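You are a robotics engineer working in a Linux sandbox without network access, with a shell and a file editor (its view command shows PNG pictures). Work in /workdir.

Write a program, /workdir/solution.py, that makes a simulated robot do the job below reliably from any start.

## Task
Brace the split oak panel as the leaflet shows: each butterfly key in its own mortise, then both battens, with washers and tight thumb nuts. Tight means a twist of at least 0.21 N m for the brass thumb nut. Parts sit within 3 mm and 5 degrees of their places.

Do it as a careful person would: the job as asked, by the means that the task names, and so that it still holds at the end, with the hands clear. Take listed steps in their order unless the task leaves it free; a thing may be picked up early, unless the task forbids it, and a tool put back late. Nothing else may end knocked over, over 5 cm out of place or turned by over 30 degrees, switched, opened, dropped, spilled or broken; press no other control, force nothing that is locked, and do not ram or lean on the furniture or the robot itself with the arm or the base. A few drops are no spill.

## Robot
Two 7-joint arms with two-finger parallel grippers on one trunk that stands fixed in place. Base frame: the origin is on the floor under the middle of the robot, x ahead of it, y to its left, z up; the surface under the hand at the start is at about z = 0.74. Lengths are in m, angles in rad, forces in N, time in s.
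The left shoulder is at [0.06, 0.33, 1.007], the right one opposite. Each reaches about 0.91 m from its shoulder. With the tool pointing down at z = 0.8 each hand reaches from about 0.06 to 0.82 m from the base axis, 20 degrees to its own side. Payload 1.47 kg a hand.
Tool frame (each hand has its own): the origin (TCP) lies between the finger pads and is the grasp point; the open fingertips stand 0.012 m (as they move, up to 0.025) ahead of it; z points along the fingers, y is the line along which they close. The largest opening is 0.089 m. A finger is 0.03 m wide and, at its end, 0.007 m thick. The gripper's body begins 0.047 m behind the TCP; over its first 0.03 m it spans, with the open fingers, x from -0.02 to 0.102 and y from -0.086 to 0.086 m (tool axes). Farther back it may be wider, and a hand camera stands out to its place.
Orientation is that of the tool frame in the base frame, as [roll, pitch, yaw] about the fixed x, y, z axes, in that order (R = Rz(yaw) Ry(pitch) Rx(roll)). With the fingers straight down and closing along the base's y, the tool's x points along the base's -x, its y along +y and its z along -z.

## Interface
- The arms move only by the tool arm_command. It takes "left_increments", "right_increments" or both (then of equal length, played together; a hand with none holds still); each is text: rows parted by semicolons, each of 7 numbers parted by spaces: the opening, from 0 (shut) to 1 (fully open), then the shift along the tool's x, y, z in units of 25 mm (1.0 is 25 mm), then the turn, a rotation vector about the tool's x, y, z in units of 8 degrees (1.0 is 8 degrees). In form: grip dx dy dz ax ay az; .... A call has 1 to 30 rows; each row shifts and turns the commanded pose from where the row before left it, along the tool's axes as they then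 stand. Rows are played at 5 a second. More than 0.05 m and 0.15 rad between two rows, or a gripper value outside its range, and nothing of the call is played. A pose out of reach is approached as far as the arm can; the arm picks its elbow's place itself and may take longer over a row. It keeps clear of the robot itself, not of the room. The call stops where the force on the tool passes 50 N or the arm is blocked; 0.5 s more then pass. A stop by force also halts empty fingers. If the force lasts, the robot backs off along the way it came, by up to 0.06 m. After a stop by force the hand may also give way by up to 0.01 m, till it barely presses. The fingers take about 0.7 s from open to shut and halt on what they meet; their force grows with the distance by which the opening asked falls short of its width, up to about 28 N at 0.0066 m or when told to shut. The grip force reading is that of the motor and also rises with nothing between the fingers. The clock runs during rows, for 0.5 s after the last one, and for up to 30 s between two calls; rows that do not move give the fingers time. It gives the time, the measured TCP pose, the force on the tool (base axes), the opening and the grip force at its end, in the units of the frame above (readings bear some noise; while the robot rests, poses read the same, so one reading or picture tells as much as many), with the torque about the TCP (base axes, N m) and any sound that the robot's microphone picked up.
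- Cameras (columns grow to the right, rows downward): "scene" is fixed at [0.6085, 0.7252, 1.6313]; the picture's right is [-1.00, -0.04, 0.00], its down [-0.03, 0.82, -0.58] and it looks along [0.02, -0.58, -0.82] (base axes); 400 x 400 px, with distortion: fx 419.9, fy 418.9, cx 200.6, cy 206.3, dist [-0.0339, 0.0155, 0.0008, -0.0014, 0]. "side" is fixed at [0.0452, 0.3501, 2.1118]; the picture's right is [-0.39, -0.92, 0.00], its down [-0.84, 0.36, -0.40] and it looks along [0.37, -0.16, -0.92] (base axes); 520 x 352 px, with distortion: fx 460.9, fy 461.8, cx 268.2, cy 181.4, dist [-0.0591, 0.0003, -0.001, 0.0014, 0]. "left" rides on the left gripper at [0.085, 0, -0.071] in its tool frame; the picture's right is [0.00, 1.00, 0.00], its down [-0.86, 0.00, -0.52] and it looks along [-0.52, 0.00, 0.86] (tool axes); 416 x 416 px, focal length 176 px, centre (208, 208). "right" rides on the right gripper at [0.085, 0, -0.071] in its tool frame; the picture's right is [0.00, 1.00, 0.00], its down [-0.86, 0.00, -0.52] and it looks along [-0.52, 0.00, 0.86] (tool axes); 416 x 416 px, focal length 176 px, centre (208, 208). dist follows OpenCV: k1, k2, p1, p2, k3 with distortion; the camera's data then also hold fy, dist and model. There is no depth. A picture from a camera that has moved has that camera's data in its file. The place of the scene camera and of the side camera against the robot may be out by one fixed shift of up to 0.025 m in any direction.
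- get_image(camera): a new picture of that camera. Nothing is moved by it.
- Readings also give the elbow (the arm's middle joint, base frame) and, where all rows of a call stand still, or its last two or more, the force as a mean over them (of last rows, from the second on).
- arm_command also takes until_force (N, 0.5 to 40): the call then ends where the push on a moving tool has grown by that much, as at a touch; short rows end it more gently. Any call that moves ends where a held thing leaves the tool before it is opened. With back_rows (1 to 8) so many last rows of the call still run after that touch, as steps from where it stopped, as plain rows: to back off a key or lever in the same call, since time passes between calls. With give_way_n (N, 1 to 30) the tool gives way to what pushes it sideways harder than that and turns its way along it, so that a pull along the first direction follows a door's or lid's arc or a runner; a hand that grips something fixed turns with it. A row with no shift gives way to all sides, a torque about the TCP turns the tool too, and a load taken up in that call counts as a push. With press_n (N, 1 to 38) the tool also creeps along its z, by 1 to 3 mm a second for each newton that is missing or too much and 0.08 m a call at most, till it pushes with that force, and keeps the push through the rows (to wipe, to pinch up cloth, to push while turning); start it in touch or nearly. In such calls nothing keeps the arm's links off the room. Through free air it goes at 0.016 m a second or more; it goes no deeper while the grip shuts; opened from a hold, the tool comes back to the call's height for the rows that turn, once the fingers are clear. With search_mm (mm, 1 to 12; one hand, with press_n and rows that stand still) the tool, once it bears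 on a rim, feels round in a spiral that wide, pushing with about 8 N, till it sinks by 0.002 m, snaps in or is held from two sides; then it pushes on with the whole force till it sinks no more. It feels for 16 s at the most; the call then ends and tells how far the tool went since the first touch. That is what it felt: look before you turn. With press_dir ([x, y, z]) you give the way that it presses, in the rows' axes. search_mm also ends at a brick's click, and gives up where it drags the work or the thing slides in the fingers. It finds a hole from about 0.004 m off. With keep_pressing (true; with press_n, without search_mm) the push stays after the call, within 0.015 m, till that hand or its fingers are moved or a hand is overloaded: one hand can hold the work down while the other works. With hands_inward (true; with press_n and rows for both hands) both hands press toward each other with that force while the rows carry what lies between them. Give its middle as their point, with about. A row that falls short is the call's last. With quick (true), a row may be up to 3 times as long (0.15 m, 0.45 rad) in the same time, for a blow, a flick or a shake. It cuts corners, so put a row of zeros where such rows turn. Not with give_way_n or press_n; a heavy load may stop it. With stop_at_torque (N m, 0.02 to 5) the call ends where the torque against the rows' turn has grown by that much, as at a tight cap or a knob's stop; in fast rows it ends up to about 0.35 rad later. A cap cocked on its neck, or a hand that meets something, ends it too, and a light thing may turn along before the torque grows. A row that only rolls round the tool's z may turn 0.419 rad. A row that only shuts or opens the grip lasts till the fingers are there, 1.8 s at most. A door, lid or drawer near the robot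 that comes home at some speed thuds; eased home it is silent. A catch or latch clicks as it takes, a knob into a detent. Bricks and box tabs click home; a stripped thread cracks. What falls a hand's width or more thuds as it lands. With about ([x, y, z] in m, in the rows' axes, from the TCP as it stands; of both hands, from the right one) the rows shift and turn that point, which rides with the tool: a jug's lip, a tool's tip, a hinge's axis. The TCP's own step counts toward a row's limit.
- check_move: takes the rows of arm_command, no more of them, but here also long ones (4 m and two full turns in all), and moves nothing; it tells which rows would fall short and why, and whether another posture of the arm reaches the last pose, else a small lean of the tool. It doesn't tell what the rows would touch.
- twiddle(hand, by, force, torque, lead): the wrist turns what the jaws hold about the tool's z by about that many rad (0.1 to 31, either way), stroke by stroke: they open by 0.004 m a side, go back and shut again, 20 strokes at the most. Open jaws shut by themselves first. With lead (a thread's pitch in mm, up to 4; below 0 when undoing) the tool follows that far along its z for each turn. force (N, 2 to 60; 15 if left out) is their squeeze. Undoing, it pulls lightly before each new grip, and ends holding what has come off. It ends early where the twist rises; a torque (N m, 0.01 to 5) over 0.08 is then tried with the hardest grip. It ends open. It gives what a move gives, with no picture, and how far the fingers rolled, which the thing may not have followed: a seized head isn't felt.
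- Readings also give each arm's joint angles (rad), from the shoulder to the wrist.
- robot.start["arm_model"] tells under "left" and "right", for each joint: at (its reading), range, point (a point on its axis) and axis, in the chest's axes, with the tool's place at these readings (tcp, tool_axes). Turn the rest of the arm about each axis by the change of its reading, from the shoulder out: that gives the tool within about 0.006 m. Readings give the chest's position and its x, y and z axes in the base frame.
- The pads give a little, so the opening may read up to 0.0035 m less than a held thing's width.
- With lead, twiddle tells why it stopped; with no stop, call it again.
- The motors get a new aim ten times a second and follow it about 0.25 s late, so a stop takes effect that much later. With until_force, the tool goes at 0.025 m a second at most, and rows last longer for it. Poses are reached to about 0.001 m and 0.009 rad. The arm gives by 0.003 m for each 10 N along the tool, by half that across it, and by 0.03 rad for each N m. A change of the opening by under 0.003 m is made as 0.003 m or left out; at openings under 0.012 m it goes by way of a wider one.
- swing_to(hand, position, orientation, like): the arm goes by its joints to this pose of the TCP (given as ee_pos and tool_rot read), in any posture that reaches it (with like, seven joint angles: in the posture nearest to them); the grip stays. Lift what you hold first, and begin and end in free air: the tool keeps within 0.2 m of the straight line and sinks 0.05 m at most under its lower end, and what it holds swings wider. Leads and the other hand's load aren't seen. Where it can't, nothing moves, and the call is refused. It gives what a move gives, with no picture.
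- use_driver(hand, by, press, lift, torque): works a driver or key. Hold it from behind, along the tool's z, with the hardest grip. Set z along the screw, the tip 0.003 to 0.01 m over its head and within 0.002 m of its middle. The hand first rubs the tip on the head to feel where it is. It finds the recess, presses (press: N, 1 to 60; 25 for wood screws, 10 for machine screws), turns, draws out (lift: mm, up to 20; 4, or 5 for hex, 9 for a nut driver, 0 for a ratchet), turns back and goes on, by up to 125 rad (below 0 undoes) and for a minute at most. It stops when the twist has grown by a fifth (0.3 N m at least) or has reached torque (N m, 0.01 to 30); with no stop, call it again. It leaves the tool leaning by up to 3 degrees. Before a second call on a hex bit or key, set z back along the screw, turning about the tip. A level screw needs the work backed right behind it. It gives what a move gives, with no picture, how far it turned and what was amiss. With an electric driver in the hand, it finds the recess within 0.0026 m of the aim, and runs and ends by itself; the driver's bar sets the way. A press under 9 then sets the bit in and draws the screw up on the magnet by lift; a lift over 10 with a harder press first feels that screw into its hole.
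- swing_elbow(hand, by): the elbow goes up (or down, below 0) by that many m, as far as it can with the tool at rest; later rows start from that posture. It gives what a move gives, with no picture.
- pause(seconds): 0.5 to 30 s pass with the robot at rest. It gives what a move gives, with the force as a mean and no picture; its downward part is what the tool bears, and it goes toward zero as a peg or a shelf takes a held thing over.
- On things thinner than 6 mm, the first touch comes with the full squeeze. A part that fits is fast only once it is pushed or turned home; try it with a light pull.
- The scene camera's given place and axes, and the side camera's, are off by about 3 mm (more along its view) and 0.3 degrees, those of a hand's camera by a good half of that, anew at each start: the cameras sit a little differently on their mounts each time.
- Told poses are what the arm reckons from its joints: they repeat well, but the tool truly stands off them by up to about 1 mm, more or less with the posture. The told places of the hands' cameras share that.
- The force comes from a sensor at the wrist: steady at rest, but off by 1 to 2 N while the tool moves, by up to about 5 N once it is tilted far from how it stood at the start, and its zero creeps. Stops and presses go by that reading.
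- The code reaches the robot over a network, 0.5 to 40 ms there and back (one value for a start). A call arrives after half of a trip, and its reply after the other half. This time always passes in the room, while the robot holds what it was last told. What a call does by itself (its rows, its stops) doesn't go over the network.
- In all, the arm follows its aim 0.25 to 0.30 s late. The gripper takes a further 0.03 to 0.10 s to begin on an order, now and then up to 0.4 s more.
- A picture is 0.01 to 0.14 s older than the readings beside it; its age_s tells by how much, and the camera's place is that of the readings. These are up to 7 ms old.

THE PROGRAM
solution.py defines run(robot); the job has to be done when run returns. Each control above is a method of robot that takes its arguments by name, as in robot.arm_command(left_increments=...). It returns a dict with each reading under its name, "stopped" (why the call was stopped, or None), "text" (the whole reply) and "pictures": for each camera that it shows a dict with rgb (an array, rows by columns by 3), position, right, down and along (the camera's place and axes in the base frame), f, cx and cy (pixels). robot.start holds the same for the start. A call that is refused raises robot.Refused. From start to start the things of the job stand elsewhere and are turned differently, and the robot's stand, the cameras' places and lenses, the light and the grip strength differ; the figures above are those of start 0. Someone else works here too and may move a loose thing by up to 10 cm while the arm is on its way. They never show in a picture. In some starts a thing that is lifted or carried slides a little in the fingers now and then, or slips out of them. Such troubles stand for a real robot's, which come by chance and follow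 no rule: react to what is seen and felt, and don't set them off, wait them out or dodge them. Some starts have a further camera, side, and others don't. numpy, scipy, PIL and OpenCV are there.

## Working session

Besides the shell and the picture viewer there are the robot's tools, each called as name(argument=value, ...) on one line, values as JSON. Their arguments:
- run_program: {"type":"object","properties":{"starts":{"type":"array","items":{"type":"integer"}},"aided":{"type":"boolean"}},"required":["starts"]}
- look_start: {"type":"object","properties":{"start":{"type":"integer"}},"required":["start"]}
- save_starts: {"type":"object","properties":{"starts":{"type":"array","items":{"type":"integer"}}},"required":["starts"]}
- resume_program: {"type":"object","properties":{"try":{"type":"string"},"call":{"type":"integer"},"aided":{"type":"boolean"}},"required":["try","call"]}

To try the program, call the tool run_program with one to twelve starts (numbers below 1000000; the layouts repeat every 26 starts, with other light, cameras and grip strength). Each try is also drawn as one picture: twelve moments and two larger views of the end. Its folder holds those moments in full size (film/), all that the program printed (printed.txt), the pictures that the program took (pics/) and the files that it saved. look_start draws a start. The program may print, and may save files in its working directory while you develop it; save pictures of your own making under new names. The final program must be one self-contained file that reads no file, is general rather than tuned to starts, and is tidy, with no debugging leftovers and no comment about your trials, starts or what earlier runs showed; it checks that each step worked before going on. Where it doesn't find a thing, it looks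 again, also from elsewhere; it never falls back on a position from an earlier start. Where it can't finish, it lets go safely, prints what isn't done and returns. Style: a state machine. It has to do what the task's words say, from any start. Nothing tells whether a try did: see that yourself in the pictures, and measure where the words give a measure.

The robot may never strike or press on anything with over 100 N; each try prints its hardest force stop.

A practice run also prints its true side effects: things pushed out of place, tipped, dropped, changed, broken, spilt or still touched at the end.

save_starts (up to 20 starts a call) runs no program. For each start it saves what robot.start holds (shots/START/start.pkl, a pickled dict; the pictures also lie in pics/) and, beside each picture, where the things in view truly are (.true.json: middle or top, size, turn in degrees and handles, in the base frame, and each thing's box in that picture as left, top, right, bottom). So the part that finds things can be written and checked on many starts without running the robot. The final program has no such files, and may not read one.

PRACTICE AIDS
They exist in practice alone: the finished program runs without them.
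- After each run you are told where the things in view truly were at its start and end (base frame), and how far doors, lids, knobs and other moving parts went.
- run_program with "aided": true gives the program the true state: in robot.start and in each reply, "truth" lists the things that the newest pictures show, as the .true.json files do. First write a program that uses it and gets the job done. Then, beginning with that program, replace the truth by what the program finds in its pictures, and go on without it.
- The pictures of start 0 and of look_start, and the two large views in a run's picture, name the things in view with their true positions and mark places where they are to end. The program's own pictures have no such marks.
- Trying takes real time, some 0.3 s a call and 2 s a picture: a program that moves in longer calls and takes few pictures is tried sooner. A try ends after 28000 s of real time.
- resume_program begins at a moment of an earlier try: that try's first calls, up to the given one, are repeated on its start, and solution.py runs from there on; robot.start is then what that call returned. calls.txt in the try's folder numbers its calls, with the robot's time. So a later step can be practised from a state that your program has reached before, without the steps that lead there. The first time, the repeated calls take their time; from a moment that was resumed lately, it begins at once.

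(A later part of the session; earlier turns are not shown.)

```bash
cd /workdir && ls && ls dev src runs && cat dev/build.sh dev/log.py dev/e5.py
```

```text
dev
pics
runs
shots
solution.py
src
start0
v
dev:
ba.py
base.py
build.sh
e1.py
e2.py
e3.py
e4.py
e5.py
log.py
sol.py
util.py

runs:
003_start0
004_start0
005_start0
006_start0
007_start0
008_start0

src:
a_head.py
b_view.py
c_panel.py
f_hands.py
#!/bin/bash
# build.sh [extra files...] : concatenates src into solution.py (and dev/sol.py for offline tests)
cd /workdir; python3 - "$@" <<'P'
import glob,sys
s='\n\n'.join(open(f).read().strip('\n')+'\n' for f in sorted(glob.glob('src/*.py')))
open('dev/sol.py','w').write(s)
for f in sys.argv[1:]: s+='\n\n'+open(f).read()
open('solution.py','w').write(s)
compile(s,'solution.py','exec')
P
import pickle as _pickle
_count=[0]
_look=Hand.look
def _logged_look(self):
    v=_look(self)
    import sys as _s
    tag=_s._getframe(1).f_code.co_name
    _pickle.dump(dict(png=cv2.imencode('.png',v.rgb.astype(np.uint8))[1],f=v.focal,cx=208.,cy=208.,tool=v.tool,opening=v.opening,mount=v.mount,hand=self.name,t=self.readings['t'],truth=self.readings.get('truth')),open('v_%03d_%s_%s.pkl'%(_count[0],self.name[0],tag),'wb'))
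    v.number=_count[0]; _count[0]+=1
    return v
Hand.look=_logged_look
def overhead(name, spot, height):
    tool = tool_pose((0,0,0), bearing(name, spot)+math.pi, 0.54)
    tool[:3,3] = np.r_[spot[:2], TABLE_Z+height] - (tool@CAMERA_MOUNT)[:3,3]
    return tool
def run(robot):
    R=dict(robot.start); H={n:Hand(robot,n,R) for n in SIDE}
    for n,h in H.items():
        panel=find_panel(View(robot.start['pictures'][n],h.tool,h.opening))
    px,py=panel[:2,3]
    H['right'].go(overhead('right',np.array([0.40,-0.45]),0.36))
    for n,s in SIDE.items():
        h=H[n]
        for dx,dy in ([(-0.27,0),(0.08,0)] if s>0 else [])+[(0.16,0.30),(-0.05,0.28),(-0.29,0.24)]:
            g=overhead(n,np.array([px+dx,py+s*dy]),0.26)
            try: h.go(g)
            except Setback as e: print(e, R['text'][-200:])
            print(n,dx,dy,np.round(wrist(n,g),2),round(h.turn,2),np.round(h.miss(g),4),R['t'])
            h.look()
        h.go(overhead(n,np.array([0.40,s*0.45+0.05]),0.36))
```

```bash
cd /workdir && cat src/a_head.py src/b_view.py
```

```text
"""Brace the split oak panel: butterfly keys, battens, washers, thumb nuts.

Lengths are in metres and angles in radians. A pose is a 4 x 4 matrix. A part's own frame has
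its origin in the middle of the part's underside, z up and x along its length.
"""
import math
from dataclasses import dataclass, field

import cv2
import numpy as np
from scipy.spatial.transform import Rotation

# --------------------------------------------------------------------------- the kit

TABLE_Z = 0.74
PANEL_SIZE = (0.200, 0.340)         # across and along the split
PANEL_HEIGHT = 0.030                # its top over the table
CRADLE_MARGIN = 0.013               # the mat and the corner blocks round the panel
STUD_HEIGHT = 0.038
STUD_X, STUD_Y = 0.068, 0.086
MORTISE_DEPTH = 0.009
MORTISE_PLAY = np.array([0.0010, 0.0013, 0.0010])
NUT_LEAD_IN = 0.006                 # a nut slides this far down its stud before the thread takes
THREAD_PITCH_MM = 1.0
TIGHT = 0.21                        # N m


@dataclass(frozen=True)
class Shape:
    name: str
    kind: str
    length: float
    width: float
    height: float
    waist: float = 0.0
    bore: float = 0.0

    @property
    def round(self):
        return self.kind in ("washer", "nut")


KEYS = (Shape("extra large key", "key", 0.075, 0.0305, 0.022, waist=0.0128),
        Shape("medium key", "key", 0.053, 0.0240, 0.022, waist=0.0106),
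        Shape("large key", "key", 0.064, 0.0273, 0.022, waist=0.0117),
        Shape("small key", "key", 0.042, 0.0207, 0.022, waist=0.0091))
MORTISE_Y = dict(zip(KEYS, (-0.138, -0.030, 0.028, 0.138)))
BATTEN = Shape("batten", "batten", 0.190, 0.026, 0.018, bore=0.0075)
WASHER = Shape("washer", "washer", 0.024, 0.024, 0.008, bore=0.007)
NUT = Shape("thumb nut", "nut", 0.028, 0.028, 0.016, bore=0.006)


# --------------------------------------------------------------------------- geometry

def pose(position=(0.0, 0.0, 0.0), turn=(0.0, 0.0, 0.0)):
    result = np.eye(4)
    result[:3, :3] = Rotation.from_rotvec(turn).as_matrix()
    result[:3, 3] = position
    return result


def flat(x, y, z, yaw=0.0):
    return pose((x, y, z), (0.0, 0.0, yaw))


def raised(frame, by):
    return flat(0.0, 0.0, by) @ frame


def apply(frame, points):
    return points @ frame[:3, :3].T + frame[:3, 3]


def heading(frame):
    return math.atan2(frame[1, 0], frame[0, 0])


def wrap(angle, period=2 * math.pi):
    return (angle + period / 2) % period - period / 2


def unit(vectors):
    return vectors / (np.linalg.norm(vectors, axis=-1, keepdims=True) + 1e-12)


def at_height(points, z):
    return np.column_stack([points, np.full(len(points), z)])


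def rectangle(length, width):
    return np.array([[-1, -1], [1, -1], [1, 1], [-1, 1]]) * [length / 2, width / 2]


def bow_tie(length, width, waist):
    return np.array([[-length, -width], [0, -waist], [length, -width],
                     [length, width], [0, waist], [-length, width]]) / 2


def circle(diameter, corners=32):
    angles = np.arange(corners) * 2 * math.pi / corners
    return np.column_stack([np.cos(angles), np.sin(angles)]) * diameter / 2


def outline(shape):
    """The part's outline from above, counter-clockwise."""
    if shape.round:
        return circle(shape.length)
    if shape.kind == "key":
        return bow_tie(shape.length, shape.width, shape.waist)
    return rectangle(shape.length, shape.width)


def bores(shape):
    """The middles of the part's holes."""
    return {"key": [], "batten": [(-STUD_X, 0.0), (STUD_X, 0.0)]}.get(shape.kind, [(0.0, 0.0)])


def mortise(key):
    return bow_tie(*(np.array([key.length, key.width, key.waist]) + MORTISE_PLAY)) + [0.0, MORTISE_Y[key]]


def along_edges(polygon, z, spacing, margin=0.0):
    """Points on a polygon's sides, and the side's outward normal at each."""
    points, normals = [], []
    for a, b in zip(polygon, np.roll(polygon, -1, axis=0)):
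        length = np.linalg.norm(b - a)
        count = max(1, round((length - 2 * margin) / spacing))
        shares = (margin + (np.arange(count) + 0.5) / count * (length - 2 * margin)) / length
        points.append(a + shares[:, None] * (b - a))
        normals.append(np.tile([b[1] - a[1], a[0] - b[0]], (count, 1)) / length)
    return at_height(np.concatenate(points), z), at_height(np.concatenate(normals), 0.0)


def box_corners(x, y, z):
    return np.array([[a, b, c] for a in x for b in y for c in z])


# --------------------------------------------------------------------------- the robot's build

SHOULDER = {"left": np.array([0.06, 0.33, 1.007]), "right": np.array([0.06, -0.33, 1.007])}
SIDE = {"left": 1, "right": -1}
WRIST_BACK, WRIST_OFFSET = 0.247, 0.076     # the wrist's centre behind the TCP and beside its axis
WRIST_REACH = 0.632                         # from the shoulder, a little short of a stretched arm
MAX_OPENING = 0.089
FINGER_HALF_WIDTH = 0.0155


def fingertip(opening):
    """How far the fingertips stand ahead of the TCP: they swing on 55 mm links."""
    sine = (opening / 2 - 0.0085) / 0.055
    return 0.0254 - 0.055 * (1 - math.sqrt(1 - sine * sine))


def finger_blocks(opening):
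    """Convex pieces of both fingers and their links, as corner points in the tool frame."""
    tip, inner = fingertip(opening), opening / 2
    width = (-FINGER_HALF_WIDTH, FINGER_HALF_WIDTH)
    blocks = []
    for side in (-1, 1):
        def section(y0, y1, z):
            return box_corners(width, (side * y0, side * y1), (z,))
        blocks.append(np.vstack([section(inner, inner + 0.007, tip), section(inner, inner + 0.008, tip - 0.017)]))
        blocks.append(np.vstack([section(inner, inner + 0.012, tip - 0.017), section(inner, inner + 0.018, tip - 0.045)]))
        blocks.append(np.vstack([section(inner, inner + 0.018, tip - 0.045), section(inner, inner + 0.044, tip - 0.070)]))
    return blocks
# --------------------------------------------------------------------------- pictures

CAMERA_MOUNT = np.array([[0.0, -0.8558, -0.5173, 0.085],      # a hand camera in its tool frame
                         [1.0, 0.0, 0.0, 0.0],
                         [0.0, -0.5173, 0.8558, -0.071],
                         [0.0, 0.0, 0.0, 1.0]])
GRIPPER_BODY_ROW = 340      # below this row a hand camera sees only its own gripper


class View:
    """A picture from a hand camera, with the tool's pose at that moment."""

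    def __init__(self, picture, tool, opening, mount=CAMERA_MOUNT):
        self.rgb = np.asarray(picture["rgb"], np.float32)
        self.focal = picture["f"]
        self.centre = np.array([picture["cx"], picture["cy"]]) - 0.5
        self.tool, self.opening, self.mount = tool, opening, mount
        self.log = np.log(cv2.GaussianBlur(self.rgb, (0, 0), 0.6) + 6.0)
        self.clear = np.zeros(self.rgb.shape[:2], np.uint8)
        self.clear[2:GRIPPER_BODY_ROW, 2:-2] = 1
        for block in finger_blocks(opening):
            self.hide(apply(tool, block))

    @property
    def camera(self):
        return self.tool @ self.mount

    def project(self, points, camera=None):
        camera = self.camera if camera is None else camera
        local = (points - camera[:3, 3]) @ camera[:3, :3]
        return self.centre + self.focal * local[..., :2] / np.maximum(local[..., 2:], 1e-3)

    def hide(self, points):
        """Rule out the pixels covered by a convex thing with these corners."""
        pixels = np.clip(self.project(points), -3000, 3000)
        cv2.fillConvexPoly(self.clear, cv2.convexHull(np.round(pixels).astype(np.int32)), 0)

    def sample(self, image, pixels, method=cv2.INTER_LINEAR):
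        pixels = np.clip(pixels, -9, 9999).astype(np.float32)
        return cv2.remap(image, pixels.reshape(len(pixels), -1, 2), None, method).reshape(
            pixels.shape[:-1] + image.shape[2:])

    def sees(self, points):
        return self.sample(self.clear, self.project(points), cv2.INTER_NEAREST) > 0

    def from_above(self, grid, z):
        """Log colours of the level plane z on a grid, and which of its cells are in view."""
        points = grid.points(z)
        return self.sample(self.log, self.project(points)), self.sees(points)


@dataclass(frozen=True)
class Grid:
    """Square cells over the table: rows go along x, columns along y."""
    x: float
    y: float
    rows: int
    columns: int
    cell: float

    @classmethod
    def around(cls, centre, half_x, half_y, cell):
        return cls(centre[0] - half_x, centre[1] - half_y,
                   round(2 * half_x / cell) + 1, round(2 * half_y / cell) + 1, cell)

    def points(self, z):
        x, y = np.meshgrid(self.x + self.cell * np.arange(self.rows),
                           self.y + self.cell * np.arange(self.columns), indexing="ij")
        return np.stack([x, y, np.full_like(x, z)], axis=-1)

    def place(self, row, column):
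        return np.array([self.x + row * self.cell, self.y + column * self.cell])

    def index(self, points):
        return (points[..., :2] - [self.x, self.y]) / self.cell

    def paint(self, polygons, value=1.0, image=None):
        image = np.zeros((self.rows, self.columns), np.float32) if image is None else image
        for polygon in polygons:
            corners = np.round(self.index(polygon)[:, ::-1] * 16).astype(np.int32)
            cv2.fillPoly(image, [corners], float(value), shift=4)
        return image


def turned(polygon, yaw):
    return polygon @ flat(0, 0, 0, yaw)[:2, :2].T


# --------------------------------------------------------------------------- fitting edges

@dataclass
class Edges:
    """Short pieces of a thing's edges in its own frame; normals point from light to dark if `signed`."""
    points: np.ndarray
    normals: np.ndarray
    spacing: float
    signed: bool = False

    def chosen(self, keep):
        return Edges(self.points[keep], self.normals[keep], self.spacing, self.signed)


def find_edges(view, edges, frame, reach):
    """Look across each edge piece, `reach` pixels each way, for the sharpest change of colour.

    Returns the pixels found, the edge normals in the picture and how sharp each change is.
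    """
    points, normals = apply(frame, edges.points), edges.normals @ frame[:3, :3].T
    tangents = np.cross(frame[:3, 2], normals)
    middle = view.project(points)
    along = view.project(points + tangents * edges.spacing / 2) - middle
    across = unit(along[:, ::-1] * [1, -1])
    across *= np.sign(np.sum(across * (view.project(points + normals * 1e-3) - middle), axis=1))[:, None]
    step, lag = 0.25, 4
    offsets = np.arange(-reach - step * (lag + 1), reach + step * (lag + 1.5), step)
    pixels = (middle[:, None, None] + offsets[:, None, None] * across[:, None, None]
              + np.linspace(-0.8, 0.8, 5)[:, None] * along[:, None, None])
    profile = np.sqrt(np.maximum(view.sample(view.rgb, pixels, cv2.INTER_CUBIC).mean(axis=2), 1.0))
    change = profile[:, :-2 * lag] - profile[:, 2 * lag:]
    if edges.signed:
        sharpness = change @ [0.8, 0.6, -0.2]
    else:
        grey = change.mean(axis=2, keepdims=True)
        sharpness = np.sqrt(3 * grey[..., 0] ** 2 + 6 * np.sum((change - grey) ** 2, axis=2))
    offsets = offsets[lag:-lag]
    best = np.argmax(sharpness[:, 1:-1] * (1 - 0.3 * (offsets[1:-1] / reach) ** 2), axis=1) + 1
    before, peak, after = (sharpness[np.arange(len(best)), best + k] for k in (-1, 0, 1))
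    bend = np.minimum(before - 2 * peak + after, -1e-6)
    found = offsets[best] + step * np.clip((before - after) / (2 * bend), -1, 1)
    usable = view.sample(view.clear, middle[:, None] + np.array([-2.0, 0.0, 2.0])[:, None] * across[:, None],
                         cv2.INTER_NEAREST).all(axis=1)
    return middle + found[:, None] * across, across, np.where(usable, np.maximum(peak, 1e-3), 0.0)


def solve(residuals, values, spread, rounds=4):
    """Robust Gauss-Newton. `residuals` gives pixel errors and their weights; `spread` holds values near 0."""
    for _ in range(rounds):
        errors, weights = residuals(values)
        slopes = np.column_stack([(residuals(values + 1e-5 * axis)[0] - errors) / 1e-5
                                  for axis in np.eye(len(values))])
        scale = max(0.4, 1.5 * np.median(np.abs(errors[weights > 0]))) if np.any(weights > 0) else 1.0
        weights = weights / (1 + (errors / scale) ** 2) ** 2 / scale ** 2
        values = values - np.linalg.solve(slopes.T @ (slopes * weights[:, None]) + np.diag(spread ** -2.0),
                                          slopes.T @ (weights * errors) + values / spread ** 2)
    return values


def edge_weights(sharpness, faint):
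    return np.where(sharpness > faint, np.minimum(sharpness / (4 * faint), 1.0), 0.0)


@dataclass
class Fit:
    frame: np.ndarray
    match: float        # the share of the edges in view that lie where the fit puts them
    seen: float         # the share of the edges that is in view


def fit_pose(view, edges, frame, spread, reaches, faint=0.25):
    """Move `frame`, within `spread` (shifts and turns in its own axes), till its edges meet the picture's."""
    values, spread = np.zeros(6), np.array(spread, float)
    for reach in reaches:
        pixels, across, sharpness = find_edges(view, edges, frame @ pose(values[:3], values[3:]), reach)
        weights = edge_weights(sharpness, faint)

        def residuals(v):
            moved = view.project(apply(frame @ pose(v[:3], v[3:]), edges.points))
            return np.sum((moved - pixels) * across, axis=1), weights

        values = solve(residuals, values, spread)
    result = frame @ pose(values[:3], values[3:])
    pixels, across, sharpness = find_edges(view, edges, result, 3.0)
    errors = np.sum((view.project(apply(result, edges.points)) - pixels) * across, axis=1)
    good = (np.abs(errors) < 1.0) & (sharpness > faint)
    return Fit(result, good.sum() / max(np.sum(sharpness > 0), 1), float(np.mean(sharpness > 0)))
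```

```bash
cd /workdir && cat src/c_panel.py src/f_hands.py dev/util.py
```

```text
# --------------------------------------------------------------------------- the panel

WORK_AREA = Grid.around((0.60, 0.10), 0.50, 0.80, 0.002)


def panel_edges(open_mortises):
    """The panel's rim and its empty mortises, in a frame on the middle of its top."""
    points, normals = along_edges(rectangle(*PANEL_SIZE), 0.0, 0.006, margin=0.045)
    for key in open_mortises:
        more, outward = along_edges(mortise(key), 0.0, 0.005, margin=0.002)
        points, normals = np.vstack([points, more]), np.vstack([normals, -outward])
    return Edges(points, normals, 0.005, signed=True)


def studs(panel):
    """A level frame on the top of each stud."""
    return [panel @ flat(sx * STUD_X, sy * STUD_Y, STUD_HEIGHT) for sy in (-1, 1) for sx in (1, -1)]


def find_panel(view):
    """Search a picture for the oak board with its four mortises; its frame, or None."""
    grid = Grid.around((0.60, 0.10), 0.50, 0.70, 0.004)
    z = TABLE_Z + PANEL_HEIGHT
    log, seen = view.from_above(grid, z)
    warmth = np.exp(log[..., 0]) - np.exp(log[..., 2])
    low, high = np.percentile(warmth[seen], [40, 98])
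    oak = np.where(seen, np.clip((warmth - (low + high) / 2) / (high - low) * 4, -1, 1), 0).astype(np.float32)
    patch = Grid.around((0, 0), 0.24, 0.24, grid.cell)
    guesses = []
    for yaw in np.radians(np.arange(-90, 90, 3)):
        template = patch.paint([turned(rectangle(*np.add(PANEL_SIZE, 0.07)), yaw)], -1.0)
        patch.paint([turned(rectangle(*PANEL_SIZE), yaw)], 1.0, template)
        patch.paint([turned(mortise(key), yaw) for key in KEYS], -1.0, template)
        _, score, _, (column, row) = cv2.minMaxLoc(cv2.filter2D(oak, -1, template, borderType=cv2.BORDER_CONSTANT))
        guesses.append((score, yaw, *grid.place(row, column)))
    _, yaw, x, y = max(guesses)
    fits = [fit_pose(view, panel_edges(KEYS), flat(x, y, z, yaw + turn), (0.01, 0.01, 0.003, 0.004, 0.004, 0.05),
                     (6, 4, 2.5), faint=0.6) for turn in (0.0, math.pi)]
    best = max(fits, key=lambda fit: fit.match)
    if best.match < 0.8 or best.seen < 0.5:
        return None
    return flat(*best.frame[:3, 3], heading(best.frame))


def calibrate(views, panel, open_mortises):
    """Fit the camera's true mount and the panel's frame to pictures taken at different wrist angles."""
    edges = panel_edges(open_mortises)
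    spread = np.array([0.003] * 3 + [0.006] * 3 + [0.01, 0.01, 0.003, 0.05, 1.0])
    values = np.zeros(11)      # the mount's error, the panel's shift and turn, and how far edges look displaced

    def unpack(v):
        return CAMERA_MOUNT @ pose(v[:3], v[3:6]), panel @ flat(*v[6:10])

    for reach in (7, 4, 2.5):
        mount, frame = unpack(values)
        for view in views:
            view.mount = mount
        found = [find_edges(view, edges, frame, reach) for view in views]
        weights = np.concatenate([edge_weights(sharpness, 0.6) for _, _, sharpness in found])

        def residuals(v):
            mount, frame = unpack(v)
            points = apply(frame, edges.points)
            return np.concatenate([np.sum((view.project(points, view.tool @ mount) - pixels) * across, axis=1)
                                   for view, (pixels, across, _) in zip(views, found)]) + v[10], weights

        values = solve(residuals, values, spread)
    errors = np.abs(residuals(values)[0][weights > 0])
    if len(errors) < 150 or np.median(errors) > 0.6:
        return None
    return unpack(values)
# --------------------------------------------------------------------------- the arms

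FINGERS_DOWN = np.diag([-1.0, 1.0, -1.0, 1.0])
WRIST_TURN_LIMIT = math.pi - 0.22
ROW_SHIFT, ROW_TURN = 0.025, math.radians(8)        # the units of a row


class Setback(Exception):
    """A step did not work out; the job looks again and carries on from what it finds."""


def tool_pose(position, yaw, tilt=0.0):
    """Fingers down, the camera's side facing yaw + pi; a tilt about the closing line raises the camera."""
    return flat(*position, yaw) @ FINGERS_DOWN @ pose(turn=(0.0, tilt, 0.0))


def yaw_and_lean(tool):
    """Split an orientation into a turn about the vertical and, after it, a lean about a level axis."""
    axis = np.cross([0.0, 0.0, -1.0], tool[:3, 2])
    lean = unit(axis) * math.atan2(np.linalg.norm(axis), -tool[2, 2])
    return heading(pose(turn=-lean) @ tool @ FINGERS_DOWN), lean


def wrist(hand, tool):
    """The wrist's distance from the shoulder, and the last joint's turn from the middle of its range."""
    x, y, z = (tool[:3, 3] - SHOULDER[hand]) @ tool[:3, :3]
    return math.hypot(z - WRIST_BACK, math.hypot(x, y) - WRIST_OFFSET), math.atan2(y, x)


def in_reach(hand, tool, slack=0.0):
    distance, turn = wrist(hand, tool)
    return 0.16 < distance < WRIST_REACH + slack and abs(turn) < WRIST_TURN_LIMIT + 10 * slack


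def bearing(hand, point):
    return math.atan2(point[1] - SHOULDER[hand][1], point[0] - SHOULDER[hand][0])


def between(hand, start, goal, shift=0.04, turn=0.13, start_turn=None):
    """Poses on the straight way from start to goal; the wrist goes round the way its joint allows."""
    (yaw0, lean0), (yaw1, lean1) = yaw_and_lean(start), yaw_and_lean(goal)
    start_turn = wrist(hand, start)[1] if start_turn is None else start_turn
    expected = wrist(hand, goal)[1] - start_turn + bearing(hand, goal[:3, 3]) - bearing(hand, start[:3, 3])
    swing = wrap(yaw1 - yaw0)
    if abs(swing) > 0.25:
        swing = expected + wrap(swing - expected)
    way = goal[:3, 3] - start[:3, 3]
    count = max(1, math.ceil(max(np.linalg.norm(way) / shift, math.hypot(swing, np.linalg.norm(lean1 - lean0)) / turn)))
    return [pose(start[:3, 3] + way * share, lean0 + (lean1 - lean0) * share) @ flat(0, 0, 0, yaw0 + swing * share)
            @ FINGERS_DOWN for share in np.arange(1, count + 1) / count]


class Hand:
    """One arm with its gripper and camera."""

    def __init__(self, robot, name, readings):
        self.robot, self.name, self.readings = robot, name, readings
        self.grip = min(1.0, self.opening / MAX_OPENING)
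        self.mount = CAMERA_MOUNT
        self.calibrated = False

    def read(self, what):
        return np.array(self.readings[f"{self.name}_{what}"], float)

    @property
    def tool(self):
        return pose(self.read("ee_pos"), Rotation.from_euler("xyz", self.read("tool_rot")).as_rotvec())

    @property
    def opening(self):
        return float(self.read("grip_width"))

    @property
    def turn(self):
        return SIDE[self.name] * self.read("joint angles")[6]

    def call(self, control, **arguments):
        try:
            reply = getattr(self.robot, control)(**arguments)
        except self.robot.Refused as refusal:
            raise Setback(f"{control} was refused: {refusal}") from refusal
        self.readings.update(reply)
        return reply

    def look(self):
        picture = self.call("get_image", camera=self.name)["pictures"][self.name]
        return View(picture, self.tool, self.opening, self.mount)

    def play(self, steps, **options):
        """Play steps (shift and turn in the tool's axes); why the arm stopped early, or None."""
        for first in range(0, len(steps), 30):
            rows = [[self.grip, *np.divide(step[:3], ROW_SHIFT), *np.divide(step[3:], ROW_TURN)]
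                    for step in steps[first:first + 30]]
            text = ";".join(" ".join(f"{value:.5f}" for value in row) for row in rows)
            stopped = self.call("arm_command", **{f"{self.name}_increments": text}, **options)["stopped"]
            if stopped:
                return stopped
        return None

    def steps_through(self, goals, shift=0.04):
        here, turn, steps = self.tool, self.turn, []
        for goal in goals:
            for there in between(self.name, here, goal, shift, start_turn=turn):
                step = np.linalg.inv(here) @ there
                steps.append(np.r_[step[:3, 3], Rotation.from_matrix(step[:3, :3]).as_rotvec()])
                here = there
            turn = None
        return steps

    def miss(self, goal):
        error = np.linalg.inv(self.tool) @ goal
        return np.linalg.norm(error[:3, 3]), Rotation.from_matrix(error[:3, :3]).magnitude()

    def go(self, *goals, opening=None, shift=0.04):
        """Move through free air by way of these poses."""
        if opening is not None:
            self.grip = min(1.0, opening / MAX_OPENING)
        stopped = self.play(self.steps_through(goals, shift))
        distance, angle = self.miss(goals[-1])
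        if stopped or distance > 0.012 or angle > 0.05:
            raise Setback(f"the {self.name} hand did not get where it was sent ({stopped or 'out of reach'})")

    def settle(self, goal, within=0.0003, tries=4):
        """Go to a pose close by and nudge till the tool stands over it; the joints move in small jumps."""
        self.go(goal)
        for _ in range(tries):
            tool = self.tool
            error, twist = goal[:3, 3] - tool[:3, 3], Rotation.from_matrix(goal[:3, :3] @ tool[:3, :3].T).as_rotvec()
            if np.linalg.norm(error[:2]) < within and abs(error[2]) < 0.001 and abs(twist[2]) < 0.007:
                break
            self.play([0.6 * np.r_[error @ tool[:3, :3], twist @ tool[:3, :3]]])

    def feel(self, rise, force, shift=0.004):
        """Move straight up or down till something pushes back; whether something did."""
        count = max(1, math.ceil(abs(rise) / shift))
        step = np.r_[self.tool[2, :3] * rise / count, 0.0, 0.0, 0.0]
        return self.play([step] * count, until_force=force) is not None

    def press(self, force, rows=4, **options):
        """Push straight down with this force."""
        return self.play([np.zeros(6)] * rows, press_n=force,
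                         press_dir=[round(float(v), 4) for v in -self.tool[2, :3]], **options)

    def open_to(self, opening):
        self.grip = min(1.0, opening / MAX_OPENING)
        self.play([np.zeros(6)])
import pickle, json, numpy as np, cv2
def start(n): return pickle.load(open(f'/workdir/shots/{n}/start.pkl','rb'))
def truth(n):
    out={}
    import glob
    for f in glob.glob(f'/workdir/shots/{n}/pics/*.true.json'):
        for t in json.load(open(f))['things']:
            out[(t['name'],tuple(t['centre']))]=t
    return list(out.values())
def save(name,rgb): cv2.imwrite('/workdir/v/'+name,cv2.cvtColor(rgb,cv2.COLOR_RGB2BGR))
def up(im,k): return cv2.resize(im,None,fx=k,fy=k,interpolation=cv2.INTER_CUBIC)
def sheet(ims,cols):
    h=max(i.shape[0] for i in ims); w=max(i.shape[1] for i in ims)
    rows=(len(ims)+cols-1)//cols
    o=np.zeros((rows*h,cols*w,3),np.uint8)
    for k,i in enumerate(ims):
        if i.ndim==2: i=np.dstack([i]*3)
        o[k//cols*h:k//cols*h+i.shape[0],k%cols*w:k%cols*w+i.shape[1]]=i
    return o
import glob
def pics(run,pat='*'):
    return [pickle.load(open(f,'rb')) for f in sorted(glob.glob(f'/workdir/runs/{run}*/pic_{pat}.pkl'))]
def proj(p,X):
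    d=np.asarray(X,float)-p['position']
    z=d@p['along']; x=d@p['right']/z; y=d@p['down']/z
    if 'dist' in p:
        k1,k2,p1,p2,k3=p['dist']; r2=x*x+y*y; k=1+k1*r2+k2*r2*r2+k3*r2**3
        x,y=x*k+2*p1*x*y+p2*(r2+2*x*x), y*k+p1*(r2+2*y*y)+2*p2*x*y
    return np.stack([p['cx']-.5+p['f']*x,p['cy']-.5+p.get('fy',p['f'])*y],-1)
def ortho(p,x0,x1,y0,y1,z,res):
    xs=np.arange(x0,x1,res); ys=np.arange(y0,y1,res)
    X=np.stack(np.meshgrid(xs,ys,[z],indexing='ij'),-1)[:,:,0]
    uv=proj(p,X).astype(np.float32)
    return cv2.remap(p['rgb'],uv[...,0],uv[...,1],cv2.INTER_CUBIC)
def mkview(S,p,h=None,L=None):
    L=L or p['last']; h=h or p.get('cam','left')
    T=np.eye(4); T[:3,:3]=S.Rotation.from_euler('xyz',L[h+'_tool_rot']).as_matrix(); T[:3,3]=L[h+'_ee_pos']
    return S.View(p,T,L[h+'_grip_width'])
PANEL={0:(.614,.125),1:(.564,.075),3:(.564,.175),10:(.564,.175),12:(.564,.175),6:(.564,.225),11:(.564,.225),13:(.564,.225),4:(.564,.025),5:(.564,.025),7:(.564,.025),14:(.564,.025),25:(.564,.025)}
def panel_xy(n): return PANEL.get(n%26,(.564,.125))
```

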